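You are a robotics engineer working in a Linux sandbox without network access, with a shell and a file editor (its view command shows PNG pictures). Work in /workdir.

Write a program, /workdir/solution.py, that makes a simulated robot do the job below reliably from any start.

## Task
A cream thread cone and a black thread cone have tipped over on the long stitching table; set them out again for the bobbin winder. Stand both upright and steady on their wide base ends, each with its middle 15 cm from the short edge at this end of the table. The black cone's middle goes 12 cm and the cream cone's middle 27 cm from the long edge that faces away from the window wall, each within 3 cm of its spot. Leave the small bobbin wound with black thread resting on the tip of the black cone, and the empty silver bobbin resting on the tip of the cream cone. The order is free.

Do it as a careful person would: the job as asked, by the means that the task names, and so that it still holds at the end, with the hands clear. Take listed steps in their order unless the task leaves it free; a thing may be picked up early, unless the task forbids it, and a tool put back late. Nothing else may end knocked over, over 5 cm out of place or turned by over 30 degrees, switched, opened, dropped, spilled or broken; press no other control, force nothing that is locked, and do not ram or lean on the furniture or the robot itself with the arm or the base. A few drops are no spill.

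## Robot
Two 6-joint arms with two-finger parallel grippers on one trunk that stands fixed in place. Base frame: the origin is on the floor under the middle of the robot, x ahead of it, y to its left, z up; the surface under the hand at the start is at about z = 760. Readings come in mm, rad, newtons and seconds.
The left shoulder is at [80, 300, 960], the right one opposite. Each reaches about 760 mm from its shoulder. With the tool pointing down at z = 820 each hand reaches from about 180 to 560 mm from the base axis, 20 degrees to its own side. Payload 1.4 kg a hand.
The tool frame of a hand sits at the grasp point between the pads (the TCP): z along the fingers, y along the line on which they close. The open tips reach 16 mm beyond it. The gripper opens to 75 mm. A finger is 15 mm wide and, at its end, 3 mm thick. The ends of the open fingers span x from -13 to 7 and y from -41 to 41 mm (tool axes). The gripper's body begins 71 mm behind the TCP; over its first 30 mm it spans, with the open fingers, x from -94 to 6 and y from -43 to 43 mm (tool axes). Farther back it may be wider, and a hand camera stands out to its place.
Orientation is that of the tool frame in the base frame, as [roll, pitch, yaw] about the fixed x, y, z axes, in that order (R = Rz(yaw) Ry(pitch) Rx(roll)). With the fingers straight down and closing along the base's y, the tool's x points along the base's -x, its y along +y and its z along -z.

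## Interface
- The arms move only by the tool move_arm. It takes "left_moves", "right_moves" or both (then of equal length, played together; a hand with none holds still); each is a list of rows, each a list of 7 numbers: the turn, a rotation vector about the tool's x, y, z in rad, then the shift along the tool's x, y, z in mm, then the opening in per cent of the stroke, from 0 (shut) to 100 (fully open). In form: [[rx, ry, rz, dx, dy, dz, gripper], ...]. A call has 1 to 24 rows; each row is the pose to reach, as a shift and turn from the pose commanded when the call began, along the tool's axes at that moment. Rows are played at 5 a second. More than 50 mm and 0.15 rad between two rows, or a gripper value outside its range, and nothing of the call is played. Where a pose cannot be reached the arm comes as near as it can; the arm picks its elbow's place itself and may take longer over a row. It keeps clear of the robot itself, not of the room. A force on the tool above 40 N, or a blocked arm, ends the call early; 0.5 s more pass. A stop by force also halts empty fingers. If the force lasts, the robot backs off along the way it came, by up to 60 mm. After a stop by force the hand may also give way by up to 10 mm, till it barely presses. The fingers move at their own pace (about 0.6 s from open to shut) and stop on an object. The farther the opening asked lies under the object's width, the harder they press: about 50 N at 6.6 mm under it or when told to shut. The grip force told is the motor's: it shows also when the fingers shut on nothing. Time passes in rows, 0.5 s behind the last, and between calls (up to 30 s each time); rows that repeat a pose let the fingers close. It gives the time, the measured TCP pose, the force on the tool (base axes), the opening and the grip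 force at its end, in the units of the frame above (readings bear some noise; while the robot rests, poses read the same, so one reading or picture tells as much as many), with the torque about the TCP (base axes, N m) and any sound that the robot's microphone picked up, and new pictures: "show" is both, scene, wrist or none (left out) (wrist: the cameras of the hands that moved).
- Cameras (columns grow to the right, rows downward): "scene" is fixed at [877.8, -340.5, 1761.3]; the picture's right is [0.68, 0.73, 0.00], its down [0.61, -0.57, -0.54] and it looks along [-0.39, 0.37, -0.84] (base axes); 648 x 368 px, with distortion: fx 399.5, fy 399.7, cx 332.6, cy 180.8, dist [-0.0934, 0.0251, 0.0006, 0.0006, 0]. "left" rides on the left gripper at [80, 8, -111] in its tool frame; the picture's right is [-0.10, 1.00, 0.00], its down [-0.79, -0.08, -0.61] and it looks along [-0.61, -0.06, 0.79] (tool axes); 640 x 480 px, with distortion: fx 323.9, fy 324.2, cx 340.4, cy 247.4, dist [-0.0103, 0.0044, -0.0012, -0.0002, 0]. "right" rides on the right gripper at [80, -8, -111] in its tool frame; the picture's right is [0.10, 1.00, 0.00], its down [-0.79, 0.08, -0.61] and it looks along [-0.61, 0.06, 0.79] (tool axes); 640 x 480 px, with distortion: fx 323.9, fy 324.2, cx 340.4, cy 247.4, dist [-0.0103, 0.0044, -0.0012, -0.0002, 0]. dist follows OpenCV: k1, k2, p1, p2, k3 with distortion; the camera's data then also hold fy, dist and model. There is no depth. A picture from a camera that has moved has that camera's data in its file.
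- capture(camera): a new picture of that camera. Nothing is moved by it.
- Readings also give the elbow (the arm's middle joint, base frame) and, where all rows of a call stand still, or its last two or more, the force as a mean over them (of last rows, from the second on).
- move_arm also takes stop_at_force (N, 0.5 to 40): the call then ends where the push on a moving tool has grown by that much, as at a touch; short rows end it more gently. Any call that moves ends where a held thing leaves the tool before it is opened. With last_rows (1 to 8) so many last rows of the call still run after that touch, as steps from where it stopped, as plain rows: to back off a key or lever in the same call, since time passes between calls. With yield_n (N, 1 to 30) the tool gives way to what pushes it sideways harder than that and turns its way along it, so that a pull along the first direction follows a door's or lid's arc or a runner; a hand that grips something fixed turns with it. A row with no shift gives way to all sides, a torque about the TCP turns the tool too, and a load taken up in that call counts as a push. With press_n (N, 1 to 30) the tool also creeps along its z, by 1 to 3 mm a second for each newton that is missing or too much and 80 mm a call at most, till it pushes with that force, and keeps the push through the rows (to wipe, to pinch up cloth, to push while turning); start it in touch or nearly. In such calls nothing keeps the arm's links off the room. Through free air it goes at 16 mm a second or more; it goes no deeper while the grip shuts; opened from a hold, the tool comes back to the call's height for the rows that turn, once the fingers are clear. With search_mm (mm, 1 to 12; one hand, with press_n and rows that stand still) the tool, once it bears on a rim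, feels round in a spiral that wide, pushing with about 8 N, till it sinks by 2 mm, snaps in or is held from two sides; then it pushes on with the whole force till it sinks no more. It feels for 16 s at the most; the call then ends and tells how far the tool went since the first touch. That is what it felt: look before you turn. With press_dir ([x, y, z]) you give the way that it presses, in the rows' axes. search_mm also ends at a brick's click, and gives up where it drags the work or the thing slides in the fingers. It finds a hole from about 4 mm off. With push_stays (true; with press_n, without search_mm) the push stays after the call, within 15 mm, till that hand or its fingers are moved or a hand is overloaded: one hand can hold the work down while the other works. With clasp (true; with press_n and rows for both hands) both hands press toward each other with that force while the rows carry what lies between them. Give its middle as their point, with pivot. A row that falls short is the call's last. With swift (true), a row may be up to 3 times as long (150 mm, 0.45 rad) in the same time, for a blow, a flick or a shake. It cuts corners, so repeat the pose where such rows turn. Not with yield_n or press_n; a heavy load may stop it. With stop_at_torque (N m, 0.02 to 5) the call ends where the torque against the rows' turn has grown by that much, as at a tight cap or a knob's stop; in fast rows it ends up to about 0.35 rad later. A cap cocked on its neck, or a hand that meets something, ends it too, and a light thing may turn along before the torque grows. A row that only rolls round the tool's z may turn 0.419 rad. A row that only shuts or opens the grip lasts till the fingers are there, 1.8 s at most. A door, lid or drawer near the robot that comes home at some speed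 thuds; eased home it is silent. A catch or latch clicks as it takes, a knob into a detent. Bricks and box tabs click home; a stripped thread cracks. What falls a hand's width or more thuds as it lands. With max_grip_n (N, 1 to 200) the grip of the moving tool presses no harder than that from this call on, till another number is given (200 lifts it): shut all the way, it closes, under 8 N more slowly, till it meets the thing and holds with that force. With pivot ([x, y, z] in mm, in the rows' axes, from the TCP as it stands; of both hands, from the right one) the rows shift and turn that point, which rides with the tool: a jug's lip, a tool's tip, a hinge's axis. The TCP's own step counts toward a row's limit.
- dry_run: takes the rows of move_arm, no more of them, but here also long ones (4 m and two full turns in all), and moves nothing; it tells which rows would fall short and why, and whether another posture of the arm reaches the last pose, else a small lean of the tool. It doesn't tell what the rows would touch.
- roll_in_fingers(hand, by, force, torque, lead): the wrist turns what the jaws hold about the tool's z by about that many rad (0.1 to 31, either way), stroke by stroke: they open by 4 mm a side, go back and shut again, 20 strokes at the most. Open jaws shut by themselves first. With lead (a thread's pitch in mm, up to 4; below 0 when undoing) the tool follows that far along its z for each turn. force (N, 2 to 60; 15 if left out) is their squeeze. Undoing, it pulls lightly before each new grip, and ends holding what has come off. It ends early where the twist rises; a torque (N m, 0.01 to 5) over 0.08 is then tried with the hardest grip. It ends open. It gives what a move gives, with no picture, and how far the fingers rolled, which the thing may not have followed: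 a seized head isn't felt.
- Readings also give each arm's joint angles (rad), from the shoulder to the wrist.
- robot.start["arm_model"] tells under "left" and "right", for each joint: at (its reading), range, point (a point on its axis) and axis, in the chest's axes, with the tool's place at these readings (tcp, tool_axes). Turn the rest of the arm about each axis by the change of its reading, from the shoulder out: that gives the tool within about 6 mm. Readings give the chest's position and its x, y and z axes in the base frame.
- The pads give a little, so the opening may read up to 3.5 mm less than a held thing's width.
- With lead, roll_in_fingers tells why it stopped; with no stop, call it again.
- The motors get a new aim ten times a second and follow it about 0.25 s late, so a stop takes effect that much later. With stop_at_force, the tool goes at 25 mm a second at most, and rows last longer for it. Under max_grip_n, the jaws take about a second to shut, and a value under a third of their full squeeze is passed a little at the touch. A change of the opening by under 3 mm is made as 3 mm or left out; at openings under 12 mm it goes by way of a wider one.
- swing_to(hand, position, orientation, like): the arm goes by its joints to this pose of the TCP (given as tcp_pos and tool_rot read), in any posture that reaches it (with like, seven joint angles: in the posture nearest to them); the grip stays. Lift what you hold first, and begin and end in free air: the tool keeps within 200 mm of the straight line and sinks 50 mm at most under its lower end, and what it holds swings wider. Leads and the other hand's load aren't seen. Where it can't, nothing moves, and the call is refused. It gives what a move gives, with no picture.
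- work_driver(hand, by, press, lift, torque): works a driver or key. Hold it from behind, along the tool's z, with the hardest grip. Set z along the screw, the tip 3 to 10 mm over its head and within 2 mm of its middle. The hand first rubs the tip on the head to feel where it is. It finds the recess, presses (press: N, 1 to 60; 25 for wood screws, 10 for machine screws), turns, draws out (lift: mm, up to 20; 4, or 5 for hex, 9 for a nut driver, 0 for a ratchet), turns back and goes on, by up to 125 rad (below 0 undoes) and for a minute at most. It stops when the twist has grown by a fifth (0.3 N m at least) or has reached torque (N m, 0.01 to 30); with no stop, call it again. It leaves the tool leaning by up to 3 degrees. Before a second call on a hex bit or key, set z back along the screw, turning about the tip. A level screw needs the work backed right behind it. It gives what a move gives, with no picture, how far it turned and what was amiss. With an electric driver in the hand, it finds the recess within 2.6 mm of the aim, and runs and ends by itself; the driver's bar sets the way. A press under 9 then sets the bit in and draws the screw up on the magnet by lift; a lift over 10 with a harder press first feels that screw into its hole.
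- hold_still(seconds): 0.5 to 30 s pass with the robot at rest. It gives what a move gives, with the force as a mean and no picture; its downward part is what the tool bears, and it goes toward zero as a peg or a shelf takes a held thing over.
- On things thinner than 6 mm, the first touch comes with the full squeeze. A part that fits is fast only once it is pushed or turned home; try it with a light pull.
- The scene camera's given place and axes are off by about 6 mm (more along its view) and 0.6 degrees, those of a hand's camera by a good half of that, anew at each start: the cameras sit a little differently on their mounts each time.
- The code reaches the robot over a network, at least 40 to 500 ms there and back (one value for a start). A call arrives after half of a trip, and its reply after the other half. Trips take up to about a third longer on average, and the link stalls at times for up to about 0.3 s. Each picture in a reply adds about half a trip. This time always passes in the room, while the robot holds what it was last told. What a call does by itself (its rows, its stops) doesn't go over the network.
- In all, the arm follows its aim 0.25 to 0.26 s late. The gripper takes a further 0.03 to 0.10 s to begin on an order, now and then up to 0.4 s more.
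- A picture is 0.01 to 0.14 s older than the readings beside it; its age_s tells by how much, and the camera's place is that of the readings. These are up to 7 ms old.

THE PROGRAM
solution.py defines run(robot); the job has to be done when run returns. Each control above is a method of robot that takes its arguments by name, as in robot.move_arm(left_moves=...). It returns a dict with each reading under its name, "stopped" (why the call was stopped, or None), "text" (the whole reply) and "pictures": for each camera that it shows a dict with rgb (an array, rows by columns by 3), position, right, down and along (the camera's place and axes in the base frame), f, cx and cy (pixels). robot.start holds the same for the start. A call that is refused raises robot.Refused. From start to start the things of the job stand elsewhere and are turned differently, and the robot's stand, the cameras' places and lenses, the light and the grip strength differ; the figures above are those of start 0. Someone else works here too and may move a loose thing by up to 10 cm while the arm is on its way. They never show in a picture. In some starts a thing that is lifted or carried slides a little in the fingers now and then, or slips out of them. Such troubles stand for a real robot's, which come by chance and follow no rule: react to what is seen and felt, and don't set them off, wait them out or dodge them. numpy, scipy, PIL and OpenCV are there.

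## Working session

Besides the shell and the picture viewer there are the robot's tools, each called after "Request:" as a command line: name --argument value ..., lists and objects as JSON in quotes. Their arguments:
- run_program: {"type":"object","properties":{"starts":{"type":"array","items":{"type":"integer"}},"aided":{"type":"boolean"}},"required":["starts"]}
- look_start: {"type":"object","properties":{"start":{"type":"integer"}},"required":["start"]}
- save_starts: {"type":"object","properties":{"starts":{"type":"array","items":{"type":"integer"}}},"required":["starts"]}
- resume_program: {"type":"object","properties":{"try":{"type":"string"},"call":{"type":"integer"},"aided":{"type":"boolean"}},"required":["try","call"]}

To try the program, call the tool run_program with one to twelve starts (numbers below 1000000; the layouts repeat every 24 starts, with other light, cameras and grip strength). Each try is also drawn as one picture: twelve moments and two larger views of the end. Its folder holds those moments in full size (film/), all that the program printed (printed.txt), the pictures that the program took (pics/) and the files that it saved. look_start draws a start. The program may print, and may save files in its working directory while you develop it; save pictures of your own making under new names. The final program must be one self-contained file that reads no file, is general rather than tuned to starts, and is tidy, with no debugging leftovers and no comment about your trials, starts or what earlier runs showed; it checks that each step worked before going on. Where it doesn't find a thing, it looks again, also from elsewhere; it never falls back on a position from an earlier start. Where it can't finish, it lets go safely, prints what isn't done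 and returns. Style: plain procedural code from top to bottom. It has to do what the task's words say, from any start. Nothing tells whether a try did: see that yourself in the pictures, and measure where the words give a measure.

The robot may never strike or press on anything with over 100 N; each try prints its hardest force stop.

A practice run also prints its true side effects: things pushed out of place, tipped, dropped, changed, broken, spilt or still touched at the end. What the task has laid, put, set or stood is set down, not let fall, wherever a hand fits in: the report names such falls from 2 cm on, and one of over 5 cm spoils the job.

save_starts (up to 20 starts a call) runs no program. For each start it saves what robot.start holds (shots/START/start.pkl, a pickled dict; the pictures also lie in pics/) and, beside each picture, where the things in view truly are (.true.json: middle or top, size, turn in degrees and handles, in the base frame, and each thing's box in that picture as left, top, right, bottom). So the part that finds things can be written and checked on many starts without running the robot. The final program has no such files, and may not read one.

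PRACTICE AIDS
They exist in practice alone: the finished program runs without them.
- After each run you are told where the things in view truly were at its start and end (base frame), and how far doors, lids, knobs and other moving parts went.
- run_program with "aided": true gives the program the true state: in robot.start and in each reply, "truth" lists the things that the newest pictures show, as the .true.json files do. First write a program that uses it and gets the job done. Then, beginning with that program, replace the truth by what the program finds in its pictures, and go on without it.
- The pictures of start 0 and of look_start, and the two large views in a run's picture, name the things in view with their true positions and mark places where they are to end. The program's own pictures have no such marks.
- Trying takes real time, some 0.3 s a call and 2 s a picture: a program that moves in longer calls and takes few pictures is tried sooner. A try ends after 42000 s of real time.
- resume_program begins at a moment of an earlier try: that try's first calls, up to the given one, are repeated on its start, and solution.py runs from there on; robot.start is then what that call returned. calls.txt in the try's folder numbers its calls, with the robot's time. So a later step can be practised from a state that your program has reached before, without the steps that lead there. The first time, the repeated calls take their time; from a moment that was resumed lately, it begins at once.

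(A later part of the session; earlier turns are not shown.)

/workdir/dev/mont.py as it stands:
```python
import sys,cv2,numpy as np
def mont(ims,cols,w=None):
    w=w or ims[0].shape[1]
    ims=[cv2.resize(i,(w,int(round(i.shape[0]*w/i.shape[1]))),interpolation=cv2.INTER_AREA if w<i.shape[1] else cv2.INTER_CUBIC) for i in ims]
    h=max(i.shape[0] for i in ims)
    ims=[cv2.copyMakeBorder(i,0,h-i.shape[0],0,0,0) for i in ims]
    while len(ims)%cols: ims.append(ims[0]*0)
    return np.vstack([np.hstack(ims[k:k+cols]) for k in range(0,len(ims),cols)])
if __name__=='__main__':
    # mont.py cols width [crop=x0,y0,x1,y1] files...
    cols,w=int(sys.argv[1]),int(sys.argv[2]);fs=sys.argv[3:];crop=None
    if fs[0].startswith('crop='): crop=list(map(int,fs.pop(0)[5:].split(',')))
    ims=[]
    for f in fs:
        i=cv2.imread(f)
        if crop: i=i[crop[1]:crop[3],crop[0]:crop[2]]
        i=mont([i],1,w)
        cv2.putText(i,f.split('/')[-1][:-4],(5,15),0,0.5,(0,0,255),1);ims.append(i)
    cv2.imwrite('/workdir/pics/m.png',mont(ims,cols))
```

```bash
cd /workdir/dev; cat p3_find.py
```

```text
# ---------------------------------------------------------------- what the pictures show

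def colours_at(view, points):
    """The colours at these points; NaN where the picture does not show them."""
    pixels = project(view, points)
    shown = in_picture(view, pixels) & (sample(view.hidden, pixels) == 0)
    return np.where(shown[..., None], sample(view.rgb, pixels), np.nan)


def is_coloured(view, colours):
    """Whether these are strong colours, once the camera's colour cast is taken out."""
    pixels = view.rgb[::4, ::4].reshape(-1, 3)
    white = np.median(pixels[pixels.min(1) >= np.percentile(pixels.min(1), 85)], axis=0)
    colours = colours * white.mean() / white
    return colours.max(-1) - colours.min(-1) > 0.3 * (colours.max(-1) + 25.0)


def table_in(view):
    """The corner where the near short edge meets the long edge away from the window, and the table's axes."""
    def step_up(points, inward, span):
        inner, outer = (colours_at(view, points + sign * span * inward).mean(-1) for sign in (1, -1))
        return np.nan_to_num((inner - outer) / (inner + outer + 60.0))

    origin = np.array([0.0, 450.0, TABLE_Z])
    along, across = np.arange(80.0, 800.0, 4.0), np.arange(0.0, 1200.0, 4.0)
    grid = np.stack(np.broadcast_arrays(along[:, None], across, 0.0), -1)
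    width = int(TABLE_WIDTH / 4.0)
    best = (0.0, None, None)
    for angle in np.radians(np.arange(-15.0, 15.1, 1.5)):
        axes = np.diag([1.0, -1.0, 1.0]) @ turn("z", angle)
        points = origin + grid @ axes
        end, side = (np.tanh(5 * step_up(points, axes[k], 8.0)) for k in (0, 1))
        end = np.cumsum(end, 1)
        side = np.cumsum(side[::-1], 0)[::-1]
        score = (end[:, width:] - end[:, :-width] + side[:, :-width] - side[:, width:])[:len(along) // 2]
        if score.max() > best[0]:
            best = (score.max(), points[np.unravel_index(score.argmax(), score.shape)], axes)
    score, corner, axes = best
    if score < 120.0:
        return None
    for reach in (14.0, 6.0):
        offsets, equations, misses = np.arange(-reach, reach + 0.1, 0.5), [], []
        for k, length in ((0, TABLE_WIDTH), (1, 380.0)):
            for run_along in np.arange(15.0, length - 10.0, 6.0):
                rise_in = step_up(corner + run_along * axes[1 - k] + offsets[:, None] * axes[k], axes[k], 2.5)
                if rise_in.max() > 0.1 and 0 < rise_in.argmax() < len(offsets) - 1:
                    equations.append([1 - k, k, run_along * (2 * k - 1)])
                    misses.append(offsets[rise_in.argmax()])
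        equations, misses = np.array(equations), np.array(misses)
        if len(misses) < 30 or equations[:, :2].sum(0).min() < 10:
            return None
        weights = np.ones(len(misses))
        for _ in range(6):
            shift = np.linalg.lstsq(equations * weights[:, None], misses * weights, rcond=None)[0]
            weights = 1 / np.hypot(1, (equations @ shift - misses) / 1.5)
        corner, axes = corner + shift[:2] @ axes[:2], axes @ turn("z", shift[2])
    return corner, axes


def table_grid(job, step):
    """Places on the part of the table that the arms can work on, and a little beyond its edges."""
    along, across = np.meshgrid(np.arange(-25.0, 580.0, step), np.arange(-25.0, TABLE_WIDTH, step))
    return on_table(job, along.ravel(), across.ravel())


def clutter_in(job, view):
    """Balls for the coloured things on the table: they stand wherever a whole column looks coloured."""
    places = table_grid(job, 25.0)
    places = places[table_margin(job, places) > 0]
    taken = places[is_coloured(view, colours_at(view, places[:, None] + np.outer([6, 40, 75], UP))).all(1)]
    return np.vstack([balls(taken + height * UP, 20.0) for height in (20.0, 50.0, 80.0, 105.0)])


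def band_colour(view, thing, lower, upper):
    """The colour of a round thing between two rims (height, radius), where it faces the camera; else NaN."""
    towards = unit(np.cross(thing.axis, np.cross(view.position - thing.centre, thing.axis)))
    angles = np.linspace(-np.pi, np.pi, 24, endpoint=False)[:, None]
    outward = np.cos(angles) * towards + np.sin(angles) * np.cross(thing.axis, towards)
    normals = unit((upper[0] - lower[0]) * outward + (lower[1] - upper[1]) * thing.axis)
    points = np.array([thing.centre + height * thing.axis + radius * outward
                       for height, radius in np.linspace(lower, upper, 5)[1:-1]])
    colours = colours_at(view, points)[np.sum(unit(view.position - points) * normals, -1) > 0.25]
    colours = colours[~np.isnan(colours[:, 0])]
    return np.median(colours, axis=0) if len(colours) > 4 else np.full(3, np.nan)


def cone_name(view, cone):
    """'black' or 'cream', by how the thread compares with the white tip in the same light; else None."""
    rims = np.vstack([CONE, (CONE[-1, 0], 0.0)])
    side, shoulder, neck, top = (band_colour(view, cone, *rims[k:k + 2]) for k in (1, 2, 3, 4))
    shades = np.array([side.mean() / (neck.mean() + 1.0), shoulder.mean() / (top.mean() + 1.0)])
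    if np.isnan(shades).all() or is_coloured(view, side if np.isfinite(side[0]) else shoulder):
        return None
    return "black" if np.nanmin(shades) < 0.68 else "cream"


def waist_shade(view, bobbin):
    """How bright a bobbin is between its flanges, compared with its top."""
    waist = band_colour(view, bobbin, (-5.5, 10.0), (1.0, 10.0))
    top = band_colour(view, bobbin, (5.5, 10.0), (5.5, 0.0))
    return waist.mean() / (top.mean() + 1.0)


def cones_in(view, places, count):
    """The likeliest cones, lying or standing, on these places of the table; the best first."""
    lying = [lying_axis(heading) for heading in np.radians(np.arange(0, 360, 6))]
    found = (search(view, CONE, places + LYING_HEIGHT * UP, lying, 5.0, count)
             + search(view, CONE, places + CONE[-1, 0] * UP, [UP], 5.0, count - 1))
    return distinct(found, 50.0)


def bobbins_in(view, places, count):
    return distinct(search(view, BOBBINS["wound"], places + 5.5 * UP, [UP], 2.5, count), 20.0)


def distinct(found, apart):
    """The best of these fits, without those that are the same thing again."""
    kept = []
    for thing in sorted(found, key=lambda thing: -thing.merit):
        if all(level_distance(thing.centre, other.centre) > apart for other in kept):
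            kept.append(thing)
    return kept


def hide(view, cone):
    """Keep a cone, and what may rest on its tip, from being taken for something else."""
    heights = np.array([-52.0, -38.0, -22.0, -5.0, 12.0, 30.0, 52.0, 64.0])
    cover(view, balls(cone.centre + np.outer(heights, cone.axis), [32, 31, 30, 28, 26, 25, 15, 16]))


def take_in(job, view):
    """Note the cones, bobbins and clutter that a hand's picture shows; gives the names of the things seen."""
    def in_sight(places):
        return places[np.linalg.norm(places - view.position, axis=1) < 2.2 * (view.position[2] - TABLE_Z) + 100.0]

    job.clutter["hand"] = clutter_in(job, view)
    seen = {}
    for cone in cones_in(view, in_sight(table_grid(job, 5.0)), 4):
        if cone.score > CONE_MATCH:
            placed_here = [name for name in job.done & SPOTS.keys()
                           if level_distance(cone.centre, job.things[name].centre) < 60.0]
            seen.setdefault(placed_here[0] if placed_here else cone_name(view, cone), cone)
            hide(view, cone)
    for bobbin in bobbins_in(view, in_sight(table_grid(job, 2.5)), 5):
        looks = ("wound", "empty") if waist_shade(view, bobbin) < 0.55 else ("empty", "wound")
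        names = [name for name in looks if name not in seen and name not in job.done]
        if bobbin.score > BOBBIN_MATCH and names:
            guess = Thing(shape=BOBBINS[names[0]], centre=bobbin.centre, axis=UP)
            seen[names[0]] = sight(view, guess, 15.0) or guess
    seen = {name: thing for name, thing in seen.items() if name not in (None, job.held, *job.done)}
    job.things.update(seen)
    return seen.keys()


def sight(view, thing, radius):
    """Where a picture shows a thing that should be within this radius of its noted place; else None."""
    step = 4.0 if thing.shape is CONE else 2.0
    axes = [thing.axis] if stands(thing) else [turn("z", angle) @ thing.axis for angle in (-0.09, 0.0, 0.09)]
    found = [fit(view, thing, looseness(view, thing.centre))]
    found += search(view, thing.shape, grid_round(thing.centre, radius, step), axes, step, 2)
    best = max(found, key=lambda other: other.score)
    return best if best.score > (CONE_MATCH if thing.shape is CONE else BOBBIN_MATCH) else None


def bobbin_on_tip(view, cone, name):
    """The bobbin that rests on this cone's tip; else None."""
    seat = seat_on(cone)
    found = search(view, BOBBINS[name], grid_round(seat, 8.0, 2.0), [cone.axis], 2.0, 2,
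                   np.array([10.0, 10.0, 1.5, 0.02, 0.02, 0.2]))
    if found and found[0].score > BOBBIN_MATCH and np.linalg.norm(found[0].centre - seat) < 8.0:
        return found[0]
    return None


# ---------------------------------------------------------------- looking round

def find_table(job):
    """Find the table in the scene camera's picture; if the arms are in the way, they move and it looks again."""
    for shift in ((0.0, 0.0, 0.0), (0.0, 0.0, 120.0), (40.0, 110.0, 60.0)):
        for hand in SIDE:
            park(job, hand, np.array(shift))
        view = look(job, "scene")
        table = table_in(view)
        if table is not None:
            job.corner, job.table_axes = table
            job.rail = balls(np.vstack([on_table(job, *RAIL_POST, np.arange(0.0, RAIL_HEIGHT, 20.0)),
                                        on_table(job, np.arange(RAIL_POST[0], 800.0, 20.0), RAIL_POST[1],
                                                 RAIL_HEIGHT)]), 25.0)
            job.clutter["scene"] = clutter_in(job, view)
            return True
    return False


def look_at(job, target, side, hands=tuple(SIDE), height=165.0):
    """A picture of a place from a hand high over the table, which looks as nearly as it can towards this side."""
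    options = []
    for hand in hands:
        around = obstacles(job, hand)
        for heading, lean in product(np.radians(np.arange(-90, 91, 15)), np.radians((0, 15, 30, 45))):
            axes = tool_axes(heading, lean)
            place = target + axes[:, 2] * (TABLE_Z + height - target[2]) / axes[2, 2]
            room = room_at(job, hand, [place], axes, STROKE, around)
            if room > 15.0:
                cost = abs(heading - side) + abs(lean - 0.3) + effort(job, hand, place, axes) - min(room, 40.0) / 40
                options.append((cost, hand, place, axes))
    if not options:
        return None
    _, hand, place, axes = min(options, key=lambda option: option[0])
    make_way(job, hand)
    job.opening[hand] = STROKE
    travel(job, hand, place, axes)
    return look(job, hand)


def survey(job):
    """Each hand looks at the spots: that tunes its camera and shows what lies there."""
    for hand, name in (("left", "black"), ("right", "cream")):
        for side in (-0.4, 0.0, -0.8):
            view = look_at(job, spot(job, name) * [1, 1, 0] + TABLE_Z * UP, side * SIDE[hand], [hand], 220.0)
            if view is not None:
                take_in(job, view)
            if job.mount_errors[hand]:
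                break


def scene_hints(job, name):
    """Places where the scene camera may be showing this thing."""
    park_both(job)
    view = look(job, "scene")
    for other in job.things.values():
        if other.shape is CONE:
            hide(view, sight(view, other, 50.0) or other)
    places = table_grid(job, 5.0 if name in SPOTS else 2.5)
    found = (cones_in if name in SPOTS else bobbins_in)(view, places[table_margin(job, places) > 5.0], 5)
    return [thing.centre for thing in found[:3] if thing.score > 0.35]


def hunt(job, name):
    """Look for a thing where it was last, where the scene camera hints at it, then all over from several sides."""
    def targets():
        if name in job.last_seen:
            yield job.last_seen[name]
        yield from scene_hints(job, name)
        for along, across in product((390.0, 230.0, 70.0), (100.0, 290.0, 470.0)):
            yield on_table(job, along, across)

    for side in LOOKING_SIDES:
        for target in targets():
            view = look_at(job, target, side)
            if view is not None and name in take_in(job, view):
                return True
    return False


def views_of(job, name, hand=None):
    """Pictures of a standing cone, one by one: from where this hand is, then from several sides."""
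    if hand is not None:
        yield look(job, hand)
    for side in LOOKING_SIDES:
        view = look_at(job, job.things[name].centre + 20.0 * UP, side, height=190.0)
        if view is not None:
            yield view


def align_with_scene(job, cone):
    """Shift the table so that it lies to this standing cone as the scene camera shows it, if it does."""
    view = look(job, "scene")
    centre = cone.centre * [1, 1, 0] + (TABLE_Z + CONE[-1, 0]) * UP
    found = search(view, CONE, grid_round(centre, 70.0, 3.0), [UP], 3.0, 3)
    if not found or found[0].score < SCENE_MATCH:
        return False
    shift = (centre - found[0].centre) * [1, 1, 0]
    job.scene_shift = job.scene_shift + shift
    job.corner = job.corner + shift
    job.rail = job.rail + np.r_[shift, 0.0]
    job.clutter["scene"] = job.clutter["scene"] + np.r_[shift, 0.0]
    return True
```

```bash
cd /workdir/dev; cat p4_job.py
```

```text
# ---------------------------------------------------------------- choosing how to take and put down

def grasps(thing):
    """The ways to take a thing: cost, place of the TCP, axes of the tool and opening of the fingers."""
    all_round = np.radians(np.arange(-180, 180, 12))
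    if thing.shape is not CONE:
        for heading, lean, opening in product(all_round, np.radians((15, 23, 30, 38, 45)), (48.0, 38.0)):
            axes = tool_axes(heading, lean)
            cost = 1.2 * lean + 0.4 * abs(heading - 0.1) - opening / 30
            yield cost, thing.centre - axes @ BOBBIN_IN_TOOL, axes, opening
    elif stands(thing):
        for heading, lean in product(all_round, np.radians((15, 30))):
            yield lean + 0.4 * abs(heading), thing.centre + 20.0 * thing.axis, tool_axes(heading, lean), STROKE
    else:
        to_base = np.arctan2(-thing.axis[1], -thing.axis[0])
        for flip, lean, skew, roll, opening in product((0.0, np.pi), np.radians(np.arange(-45, 46, 15)),
                                                       (0.0, -0.14, 0.14), (0.0, -0.3, 0.3), (STROKE, 66.0)):
            axes = Rotation.from_rotvec(roll * thing.axis).as_matrix() @ tool_axes(to_base + flip + skew, lean)
            cost = 0.5 * abs(lean - 0.8) + 2.0 * abs(skew) + 1.5 * abs(roll) - opening / 30
            yield cost, thing.centre + 14.0 * thing.axis + (3.0 + 12.0 * abs(roll)) * UP, axes, opening


def back_off(thing, axes):
    """From the grasp to where the hand hovers over a thing and sees it."""
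    if thing.shape is not CONE:
        return 32.0 * UP - 14.0 * axes[:, 2]
    return 60.0 * UP - 20.0 * axes[:, 2] if stands(thing) else 40.0 * UP - 40.0 * axes[:, 2]


def least_room(job, name):
    """The clearance that is asked for; a thing that proves hard to get at is given less."""
    return max(5.0 - 4.0 * job.attempts[name], -8.0)


def free_places(job, name, height):
    """Places out of the way, with a cost; those near the arm that reaches the whole table cost least."""
    along, across = np.meshgrid(np.arange(70.0, 340.0, 45.0), np.arange(70.0, 480.0, 45.0))
    places = on_table(job, along.ravel(), across.ravel(), height)
    keep_off = [spot(job, other) for other in SPOTS] + [on_table(job, *RAIL_POST)]
    keep_off += [thing.centre for other, thing in job.things.items() if other != name]
    apart = np.min([level_distance(places, place) for place in keep_off], axis=0)
    foot = min(map(arm_foot, SIDE), key=lambda foot: level_distance(foot, on_table(job, 0.0, TABLE_WIDTH / 2)))
    costs = np.abs(level_distance(places, foot) - 400.0) / 150 - np.minimum(apart, 170.0) / 40
    return [(costs[k], places[k]) for k in np.argsort(costs) if apart[k] > 125.0]


def plan_release(job, hand, name, load, axes, errand):
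    """The best pose of the tool that puts its load down for this errand; else None.

    The errands are "spot" for a cone, "tip" for a bobbin, and "aside" for either, just as it is turned.
    """
    axis, but = axes @ load.axis, [name]
    if errand == "aside":
        goals = free_places(job, name, -lowest(Thing(shape=load.shape, centre=np.zeros(3), axis=axis)))
    elif errand == "spot":
        goals = [(0.0, spot(job, name))]
    elif CONE_OF[name] in job.done and axes[2, 2] < -np.cos(np.radians(35.0)):
        goals, but = [(0.0, seat_on(job.things[CONE_OF[name]]))], [name, CONE_OF[name]]
    else:
        return None
    if errand != "aside":
        axes = Rotation.from_rotvec(unit(np.cross(axis, UP)) * np.arccos(min(axis[2], 1.0))).as_matrix() @ axes
    around = obstacles(job, hand, but)
    opening = STROKE if load.shape is CONE else 48.0
    options = []
    for cost, centre in goals:
        for spin in np.radians(np.arange(0, 360, 8)):
            turned = turn("z", spin) @ axes
            place, pointing = centre - turned @ load.centre, turned @ load.axis
            room = room_at(job, hand, [place, place + 35.0 * UP, place + 60.0 * UP], turned, opening, around, load)
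            if room > least_room(job, name):
                if pointing[2] < 0.5:
                    askew = 3.0 * abs(np.arctan2(-pointing[1], -pointing[0]) - bearing(hand, centre))
                else:
                    askew = 0.4 * abs(heading_of(turned))
                options.append((cost + askew - min(room, 30.0) / 20, place, turned))
        if len(options) > 30:
            break
    return min(options, key=lambda option: option[0])[1:] if options else None


def plan_grasp(job, name, errands):
    """The best grasp of a thing for the first of these errands that can be done."""
    thing, options = job.things[name], []
    for hand in SIDE:
        around = obstacles(job, hand, [name])
        for cost, place, axes, opening in grasps(thing):
            way = [place + share * back_off(thing, axes) for share in (0.0, 0.4, 1.0)]
            room = room_at(job, hand, way, axes, opening, around)
            if room > least_room(job, name):
                cost += effort(job, hand, place, axes) - min(room, 10.0) / 15 - min(room, 25.0) / 40
                options.append(SimpleNamespace(cost=cost, hand=hand, place=place, axes=axes, opening=opening))
    for errand in errands:
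        tried = set()
        for grasp in sorted(options, key=lambda grasp: grasp.cost):
            load = in_tool(thing, grasp.place, grasp.axes)
            sort = (grasp.hand, round(np.arctan2(load.axis[0], load.axis[2]) / 0.12))
            if sort not in tried and plan_release(job, grasp.hand, name, load, grasp.axes, errand) is not None:
                return grasp
            tried.add(sort)
    raise Setback(f"there is no room to take the {TITLES[name]}")


# ---------------------------------------------------------------- taking and putting down

def forget(job, name):
    job.done.discard(name)
    if name in job.things:
        job.last_seen[name] = job.things.pop(name).centre


def sight_again(job, hand, name, radius=25.0):
    """Bring the note of a thing up to date from this hand's camera."""
    view = look(job, hand)
    if job.load[hand] is not None:
        cover(view, balls(placed(job.load[hand], *read_pose(job, hand)).centre, 13.5))
    thing = sight(view, job.things[name], radius)
    if thing is None:
        forget(job, name)
        raise Setback(f"the {TITLES[name]} is not where it was")
    job.things[name] = thing
    return thing


def hover_over(job, name, errands):
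    """Bring a hand over a thing, planning anew until what the hand sees agrees with its plan."""
    grasp = plan_grasp(job, name, errands)
    for _ in range(5):
        hand, before = grasp.hand, job.things[name]
        make_way(job, hand)
        job.opening[hand] = grasp.opening
        travel(job, hand, grasp.place + back_off(before, grasp.axes), grasp.axes)
        if name not in take_in(job, look(job, hand)):
            sight_again(job, hand, name, 50.0)
        thing, planned = job.things[name], grasp
        grasp = plan_grasp(job, name, errands)
        if (grasp.hand == hand and level_distance(thing.centre, before.centre) < 22.0
                and Rotation.from_matrix(planned.axes.T @ grasp.axes).magnitude() < 0.25):
            return grasp
    raise Setback(f"the {TITLES[name]} is somewhere else at each look")


def pick_up(job, name, errands):
    """Take a thing and lift it a little; gives the hand that holds it."""
    grasp = hover_over(job, name, errands)
    hand, axes, thing = grasp.hand, grasp.axes, job.things[name]
    offset, is_cone = grasp.place - thing.centre, thing.shape is CONE
    set_fingers(job, hand, grasp.opening)
    for _ in range(4):
        glide(job, hand, thing.centre + offset + 0.45 * back_off(thing, axes), axes, within=4.0)
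        thing = sight_again(job, hand, name)
        if is_cone:
            glide(job, hand, thing.centre + offset, axes, within=4.0)
        else:
            touch_down(job, hand, thing.centre + offset, axes)
        thing = sight_again(job, hand, name)
        if level_distance(thing.centre + offset, read_pose(job, hand)[0]) < (8.0 if is_cone else 4.5):
            break
    else:
        raise Setback(f"the fingers do not get round the {TITLES[name]}")
    relax(job, hand)
    set_fingers(job, hand, 0.0, max_grip_n=40.0 if is_cone else 20.0)
    width = job.reply[hand + "_opening"]
    forget(job, name)
    if not (40.0 < width < 62.0 if is_cone else 20.0 < width < 28.0):
        raise Setback(f"the fingers missed the {TITLES[name]}")
    felt = "empty" if width > BETWEEN_BOBBINS else "wound"
    if not is_cone and felt not in job.done:
        name = felt
        forget(job, name)
    load = in_tool(thing, *read_pose(job, hand))
    job.held = name
    job.load[hand] = Thing(shape=BOBBINS.get(name, CONE), centre=load.centre * [1, 0, 1], axis=load.axis)
    rise(job, hand, 45.0 if is_cone else 28.0)
    check_load(job, hand)
    return hand


def check_load(job, hand):
    """Make sure that the load is still held, and see how it sits in the fingers now."""
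    if job.reply[hand + "_opening"] < 10.0:
        raise Setback(f"the {TITLES[job.held]} has slipped out")
    view, pose = look(job, hand), read_pose(job, hand)
    seen = fit(view, placed(job.load[hand], *pose), np.array([6.0, 6.0, 6.0, 0.1, 0.1, 0.1]))
    if seen.score > 0.35:
        job.load[hand] = in_tool(seen, *pose)


def carry(job, hand, errand):
    """Bring the load over its place for this errand; gives the pose that puts it down, or None if there is none."""
    pose = plan_release(job, hand, job.held, job.load[hand], job.aim[hand][1], errand)
    if pose is not None:
        travel(job, hand, pose[0] + (45.0 if job.held in SPOTS else 35.0) * UP, pose[1])
        check_load(job, hand)
    return pose


def let_go(job, hand):
    """Open the fingers round what has been set down, and lift them off it."""
    relax(job, hand)
    thing = placed(job.load[hand], *read_pose(job, hand))
    job.opening[hand] = STROKE if thing.shape is CONE else 48.0
    job.things[job.held], job.held, job.load[hand] = thing, None, None
    set_fingers(job, hand, job.opening[hand])
    rise(job, hand, 80.0 if thing.shape is CONE else 40.0)


def lower_to_table(job, hand):
    place, axes = read_pose(job, hand)
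    place = place - (lowest(placed(job.load[hand], place, axes)) - TABLE_Z) * UP
    touch_down(job, hand, place, axes)


def put_aside(job, hand):
    if carry(job, hand, "aside") is None:
        raise Setback(f"there is no free place for the {TITLES[job.held]}")
    lower_to_table(job, hand)
    let_go(job, hand)


def recover(job):
    """After a setback: set down what is still held, free the fingers and draw both arms back."""
    def set_down_here(job, hand):
        lower_to_table(job, hand)
        let_go(job, hand)

    def draw_back(job, hand):
        if job.opening[hand] == 0.0 and job.reply[hand + "_opening"] > 10.0:
            set_fingers(job, hand, min(job.reply[hand + "_opening"] + 20.0, STROKE))
        job.load[hand] = None
        if read_pose(job, hand)[0][2] < TABLE_Z + 150.0:
            rise(job, hand, 60.0)

    for hand, step in product(SIDE, (put_aside, set_down_here, draw_back, park)):
        if job.load[hand] is not None and job.reply[hand + "_opening"] < 10.0:
            job.last_seen[job.held] = read_pose(job, hand)[0] * [1, 1, 0] + TABLE_Z * UP
            job.load[hand] = None
        if step in (draw_back, park) or job.load[hand] is not None:
            try:
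                step(job, hand)
            except Setback as trouble:
                print(f"While drawing back: {trouble}.")
    job.held = None


# ---------------------------------------------------------------- the job

def off_spot(job, name, cone):
    return level_distance(cone.centre, spot(job, name))


def check_cone(job, name, hand=None):
    """A cone is done when a hand's camera shows it standing and the scene camera shows it on its spot."""
    job.done.discard(name)
    for view in views_of(job, name, hand):
        cone = sight(view, job.things[name], 60.0)
        if cone is not None and stands(cone):
            break
    else:
        forget(job, name)
        raise Setback(f"the {TITLES[name]} does not stand where it was put")
    job.things[name] = cone
    park_both(job)
    seen = align_with_scene(job, cone)
    if off_spot(job, name, cone) > (17.0 if seen else 28.0):
        raise Setback(f"the {TITLES[name]} stands {off_spot(job, name, cone):.0f} mm off its spot")
    job.done.add(name)


def check_bobbin(job, name, hand=None):
    """A bobbin is done when a hand's camera shows it well on its cone's tip."""
    for view in views_of(job, CONE_OF[name], hand):
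        cone = sight(view, job.things[CONE_OF[name]], 60.0)
        if cone is not None and bobbin_on_tip(view, cone, name) is not None:
            job.done.add(name)
            return
    forget(job, name)
    raise Setback(f"the {TITLES[name]} does not rest on the tip")


def set_cone(job, name):
    """Stand a cone on its spot, once the bobbins that it would crowd are out of the way."""
    for other in CONE_OF:
        if (other in job.things and other not in job.done and job.attempts[name] < 3
                and off_spot(job, name, job.things[other]) < 115.0):
            put_aside(job, pick_up(job, other, ["aside"]))
    hand = pick_up(job, name, ["spot", "aside"] if job.attempts[name] else ["spot"])
    for _ in range(3):
        pose = carry(job, hand, "spot")
        if pose is None:
            return put_aside(job, hand)
        touch_down(job, hand, spot(job, name) - pose[1] @ job.load[hand].centre, pose[1])
        cone = placed(job.load[hand], *read_pose(job, hand))
        align_with_scene(job, cone)
        if off_spot(job, name, cone) < 11.0 or _ == 2:
            break
        rise(job, hand, 40.0)
    let_go(job, hand)
    check_cone(job, name, hand)


def set_bobbin(job, name):
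    """Rest a bobbin on its cone's tip; one that has to be taken awkwardly is first put where it is handier."""
    def place_on_tip(radius=20.0):
        cone = sight_again(job, hand, CONE_OF[name], radius)
        return seat_on(cone) - read_pose(job, hand)[1] @ job.load[hand].centre

    hand = pick_up(job, name, ["tip", "aside"])
    name = job.held
    pose = carry(job, hand, "tip")
    if pose is None:
        return put_aside(job, hand)
    place, axes = place_on_tip(60.0), pose[1]
    for _ in range(4):
        glide(job, hand, place + 12.0 * UP, axes, within=2.0)
        check_load(job, hand)
        touch_down(job, hand, place_on_tip(), axes)
        place = place_on_tip()
        if level_distance(place, read_pose(job, hand)[0]) < 4.0:
            let_go(job, hand)
            return check_bobbin(job, name, hand)
        rise(job, hand, 14.0)
    raise Setback(f"the {TITLES[name]} does not come onto the middle of the tip")


def review(job):
    """See that all that was done still holds."""
    for name in CONE_OF:
        if name in job.done and CONE_OF[name] in job.done:
            check_bobbin(job, name)
    for name in SPOTS:
        if name in job.done:
            check_cone(job, name)


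def next_thing(job):
    """The cones come first, and a bobbin only when its cone stands; None when nothing more can be done."""
    waiting = [name for name in TITLES if name not in job.done and job.attempts[name] < MOST_ATTEMPTS
               and (name in SPOTS or CONE_OF[name] in job.done)]
    return min(waiting, key=lambda name: (name not in SPOTS, job.attempts[name], name not in job.things), default=None)


def attend_to(job, name):
    if name not in job.things and not hunt(job, name):
        job.attempts[name] = MOST_ATTEMPTS
        raise Setback(f"the {TITLES[name]} is nowhere to be seen")
    try:
        (set_cone if name in SPOTS else set_bobbin)(job, name)
    finally:
        job.attempts[name] += 1


def try_to(job, step, *arguments):
    try:
        step(job, *arguments)
    except (Setback, job.robot.Refused) as trouble:
        print(f"Setback: {trouble}.")
        recover(job)
        return False
    return True


def run(robot):
    job = SimpleNamespace(
        robot=robot, reply=robot.start, aim={}, rest={}, opening=dict.fromkeys(SIDE, STROKE), load=dict.fromkeys(SIDE),
        held=None, mount_errors={hand: [] for hand in SIDE}, scene_shift=np.zeros(3), corner=None, table_axes=None,
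        rail=np.zeros((0, 4)), clutter={}, things={}, last_seen={}, done=set(), attempts=dict.fromkeys(TITLES, 0))
    for hand in SIDE:
        job.aim[hand] = read_pose(job, hand)
        job.rest[hand] = np.array([250.0, job.aim[hand][0][1], 940.0])
    try_to(job, find_table)
    if job.corner is None:
        print("Not done: the table is not to be seen, so nothing was moved.")
        return
    try_to(job, survey)
    for _ in range(4):
        while (name := next_thing(job)) is not None:
            try_to(job, attend_to, name)
        if try_to(job, review):
            break
    try_to(job, park_both)
    for name, title in TITLES.items():
        if name not in job.done:
            print(f"Not done: the {title} is not in its place.")
```

```bash
cd /workdir/dev; cat dbg.py off.py sv.py build.sh; ls ../runs
```

```text
import pickle, time, copy
np.set_printoptions(precision=1, suppress=True, linewidth=220)
_D = SimpleNamespace(n=0, job=None, t0=time.time(), truth=None)
_print = print


def log(*a):
    with open("log.txt", "a") as f:
        _print(f"[{_D.job.reply['time_s']:.0f}|{time.time() - _D.t0:.0f}]" if _D.job else "", *a, file=f)


def print(*a):
    log("PRINT", *a)
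    _print(*a)


def _s(t):
    if t is None:
        return "None"
    return f"({getattr(t, 'score', 0):.2f} {t.centre} ax {(100 * t.axis).round().astype(int)})"


def _wrap(name, before=None, after=None):
    f = globals()[name]

    def g(*a, **k):
        if hasattr(a[0], "robot"):
            _D.job = a[0]
        if before:
            log(name, before(*a, **k))
        r = f(*a, **k)
        if after:
            log(name, "->", after(r, *a, **k))
        return r
    globals()[name] = g


_follow = follow


def follow(job, hand, poses, pace=30.0, **o):
    _D.job = job
    try:
        _follow(job, hand, poses, pace, **o)
    finally:
        r = job.reply
        ex = {a: b for a, b in r.items() if not a.startswith(("left_", "right_", "chest", "left joints", "right joints")) and a not in ("pictures", "truth", "text", "taken", "time_s", "stopped")}
        p, R = read_pose(job, hand)
        log("      mv", hand, len(poses), "at", p, "defl", p - job.aim[hand][0], "F", r[hand + "_force"], "op", r[hand + "_opening"], r[hand + "_grasp_force"], ("EXTRA", ex) if ex else "")


_look = look


def look(job, camera):
    _D.job = job
    robot, got = job.robot, {}
    job.robot = SimpleNamespace(capture=lambda camera: got.setdefault("r", robot.capture(camera=camera)))
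    try:
        view = _look(job, camera)
    finally:
        job.robot = robot
    import inspect
    tag = [f.function for f in inspect.stack(0)[1:5] if f.function not in ("g", "look_at", "views_of")][0]
    state = {k: v for k, v in vars(job).items() if k != "robot"}
    state["reply"] = {k: v for k, v in job.reply.items() if k not in ("pictures", "arm_model", "truth")}
    v = {k: x for k, x in vars(view).items() if k not in ("edges", "rgb", "hidden")}
    pickle.dump(dict(job=state, view=v, rgb=cv2.imencode(".png", view.rgb)[1], hidden=cv2.imencode(".png", view.hidden)[1], truth=got["r"].get("truth")), open(f"v{_D.n:03d}_{camera}_{tag}.pkl", "wb"))
    log(f"  LOOK {_D.n} {camera} {tag}", "TRUE " + "; ".join(f"{t['name'][:6]} {t['centre']} {t['tilt']}" for t in got["r"]["truth"] if "centre" in t and ('cone' in t['name'] or 'bobbin' in t['name'])) if got["r"].get("truth") else "")
    _D.n += 1
    return view


_wrap("table_in", after=lambda r, v: r and (r[0], np.degrees(r[1][0, 1])))
_wrap("cones_in", after=lambda r, v, *a: " ".join(_s(t) + str(cone_name(v, t)) for t in r if t.score > .25))
_wrap("bobbins_in", after=lambda r, v, *a: " ".join(_s(t) + f"w{waist_shade(v, t):.2f}" for t in r if t.score > .25))
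_wrap("take_in", after=lambda r, job, v: (list(r), "clutter", len(job.clutter["hand"]) // 4, "mounts", {h: len(m) for h, m in job.mount_errors.items()}))
_wrap("sight", after=lambda r, v, t, rad: _s(r) + (f" moved {r.centre - t.centre}" if r else ""))
_wrap("bobbin_on_tip", after=lambda r, v, c, n: _s(r) + (f" off {r.centre - seat_on(c)}" if r else ""))
_wrap("plan_grasp", after=lambda g, job, n, e: f"{n} {e} {g.hand} cost {g.cost:.2f} {g.place} head {np.degrees(heading_of(g.axes)):.0f} lean {np.degrees(np.arccos(-g.axes[2, 2])):.0f} op {g.opening} room {room_at(job, g.hand, [g.place], g.axes, g.opening, obstacles(job, g.hand, [n])):.0f}")
_wrap("carry", after=lambda r, job, h, e: r and f"{e} {r[0]} head {np.degrees(heading_of(r[1])):.0f} lean {np.degrees(np.arccos(-r[1][2, 2])):.0f}")
_wrap("check_load", after=lambda r, job, h: _s(job.load[h]))
_wrap("align_with_scene", after=lambda r, job, c: (r, "shift", job.scene_shift, "corner", job.corner, {n: (c.centre - spot(job, n))[:2] for n in SPOTS if off_spot(job, n, c) < 80}))
for _n in ("attend_to", "hunt", "pick_up", "put_aside", "let_go", "recover", "review", "touch_down", "check_cone", "check_bobbin"):
    _wrap(_n, before=lambda job, *a: "=== " + " ".join(str(x) for x in a if not isinstance(x, np.ndarray)))
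_run = run


def run(robot):
    try:
        _run(robot)
    finally:
        log("END", _D.job.done, _D.job.attempts)
import sys,glob,pickle,json,time
sys.path.insert(0,'/workdir/dev')
from mont import mont
import os
for _p in ('p0_head','p1_motion','p2_vision','p3_find','p4_job'):
    if os.path.exists(f'/workdir/dev/{_p}.py'): exec(compile(open(f'/workdir/dev/{_p}.py').read(),_p,'exec'))
np.set_printoptions(precision=1,suppress=True,linewidth=220)
NS=SimpleNamespace
def true_corner(s):
    t=json.load(open(f'/workdir/shots/{s%24}/pics/000_scene.true.json'))['things']
    b=t[1]['centre'];return np.array([250+50*round((b[0]-634)/50),150+50*round((b[1]-65)/50),760.])
MOUNTS={}
def fake(r,s):
    job=NS(reply=r,robot=NS(capture=lambda camera:r),mount_errors=MOUNTS.setdefault(s,{h:[] for h in SIDE}),load={h:None for h in SIDE},scene_shift=np.zeros(3),corner=true_corner(s),table_axes=np.diag([1.,-1,1]),cones={},bobbins=[],clutter=np.zeros((0,4)))
    job.rail=balls(np.vstack([on_table(job,*RAIL_POST,np.arange(0,450,20.0)),on_table(job,np.arange(100,900,20.0),RAIL_POST[1],450)]),25)
    return job
def snapview(f):
    r=pickle.load(open(f,'rb'));job=fake(r,int(f.split('start')[-1].split('/')[0].split('_')[0]))
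    return job,look(job,list(r['pictures'])[0]),r.get('truth')
def startview(s,cam='scene'):
    r=pickle.load(open(f'/workdir/shots/{s}/start.pkl','rb'));job=fake(r,s)
    return job,look(job,cam),json.load(open(f'/workdir/shots/{s}/pics/000_scene.true.json'))['things']
def draw(view,things,k=2,crop=None,text=''):
    im=view.rgb[...,::-1].copy()
    e=view.hidden-cv2.erode(view.hidden,np.ones((3,3),np.uint8));im[e>0]=(255,128,0)
    im=cv2.resize(im,None,fx=k,fy=k,interpolation=cv2.INTER_CUBIC)
    for t,c in zip(things,[(0,0,255),(0,200,0),(255,0,255),(0,200,255)]*5):
        for p in outline_in_picture(view,t)[1]: cv2.circle(im,tuple(np.round(((p+.5)*k-.5)).astype(int).tolist()),1,c,-1)
    if crop is not None:
        im=cv2.getRectSubPix(im,(int(crop[2]*k),int(crop[3]*k)),(float(crop[0]*k),float(crop[1]*k)))
    cv2.putText(im,text,(4,14),0,0.5,(255,0,0),1)
    return im
def save(ims,cols,w=None): cv2.imwrite('/workdir/pics/m.png',mont(ims,cols,w))
def load(f):
    d=pickle.load(open(f,'rb'));job=NS(**d['job']);v=NS(**d['view'])
    v.rgb=cv2.imdecode(d['rgb'],1);v.hidden=cv2.imdecode(d['hidden'],0);v.edges=sharp_edges(v.rgb)
    for t in [*job.things.values(),*[l for l in job.load.values() if l]]:
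        if len(t.shape)==len(CONE): t.shape=CONE
    T=[t for t in d['truth'] or [] if 'centre' in t and ('cone' in t['name'] or 'bobbin' in t['name'])]
    return job,v,T
def vf(run,n): return glob.glob(f'/workdir/runs/*{run}/v{n:03d}_*')[0]
from off import *
# sv.py run cols width n1 n2 ... ; draws beliefs
ims=[]
for n in sys.argv[4:]:
    run,n=(n.split(':') if ':' in n else (sys.argv[1],n))
    f=vf(run,int(n));job,v,T=load(f)
    th=list(job.things.values())+[placed(l,*read_pose(job,h)) for h,l in job.load.items() if l]
    th=[t for t in th if (t.centre-v.position)@v.axes[2]>40] if not os.environ.get('RAW') else []
    ims.append(draw(v,th,1,None,f.split('start')[-1][:-4]))
save(ims,int(sys.argv[2]),int(sys.argv[3]))
#!/bin/bash
cd /workdir/dev
if [ "$1" = final ]; then cat p0_head.py p1_motion.py p2_vision.py p3_find.py p4_job.py > ../solution.py
else cat p0_head.py p1_motion.py p2_vision.py p3_find.py p4_job.py dbg.py > ../solution.py; fi
python3 -m py_compile ../solution.py && wc -l ../solution.py; rm -rf ../__pycache__
003_start0
004_start0
005_start3
006_start12
006_start3
007_start3
008_start11
008_start13
008_start27
008_start35
008_start37
008_start51
009_start13
010_start13
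```

```bash
cd /workdir/dev; export OMP_NUM_THREADS=1 OPENBLAS_NUM_THREADS=1; ls ../runs/010_start13 | head -70; RAW=1 python3 sv.py 010_start13 3 640 0 1 2 3 4 5
```

```text
calls.txt
film
film.png
log.txt
pics
printed.txt
solution.py
v000_scene_find_table.pkl
v001_left_survey.pkl
v002_left_survey.pkl
v003_left_survey.pkl
v004_right_survey.pkl
v005_right_hover_over.pkl
v006_right_sight_again.pkl
v007_right_hover_over.pkl
v008_right_sight_again.pkl
v009_right_sight_again.pkl
v010_right_sight_again.pkl
v011_right_check_load.pkl
v012_right_check_load.pkl
v013_right_hover_over.pkl
v014_right_sight_again.pkl
v015_left_hover_over.pkl
v016_left_sight_again.pkl
v017_left_hover_over.pkl
v018_left_sight_again.pkl
v019_left_hover_over.pkl
v020_left_sight_again.pkl
v021_left_sight_again.pkl
v022_left_sight_again.pkl
v023_left_check_load.pkl
v024_left_check_load.pkl
v025_scene_align_with_scene.pkl
v026_left_check_cone.pkl
v027_scene_align_with_scene.pkl
v028_left_hunt.pkl
v029_scene_scene_hints.pkl
v030_right_hunt.pkl
v031_right_hover_over.pkl
v032_right_sight_again.pkl
v033_right_sight_again.pkl
v034_right_sight_again.pkl
v035_right_check_load.pkl
v036_right_check_load.pkl
v037_scene_align_with_scene.pkl
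v038_right_check_cone.pkl
v039_scene_align_with_scene.pkl
v040_right_hover_over.pkl
v041_right_sight_again.pkl
v042_right_hunt.pkl
v043_right_hover_over.pkl
v044_right_sight_again.pkl
v045_right_sight_again.pkl
v046_right_check_load.pkl
v047_right_check_load.pkl
v048_right_sight_again.pkl
v049_right_check_load.pkl
v050_right_sight_again.pkl
v051_right_sight_again.pkl
v052_right_check_bobbin.pkl
v053_right_check_bobbin.pkl
v054_right_check_cone.pkl
v055_scene_align_with_scene.pkl
v056_right_check_cone.pkl
v057_scene_align_with_scene.pkl
```

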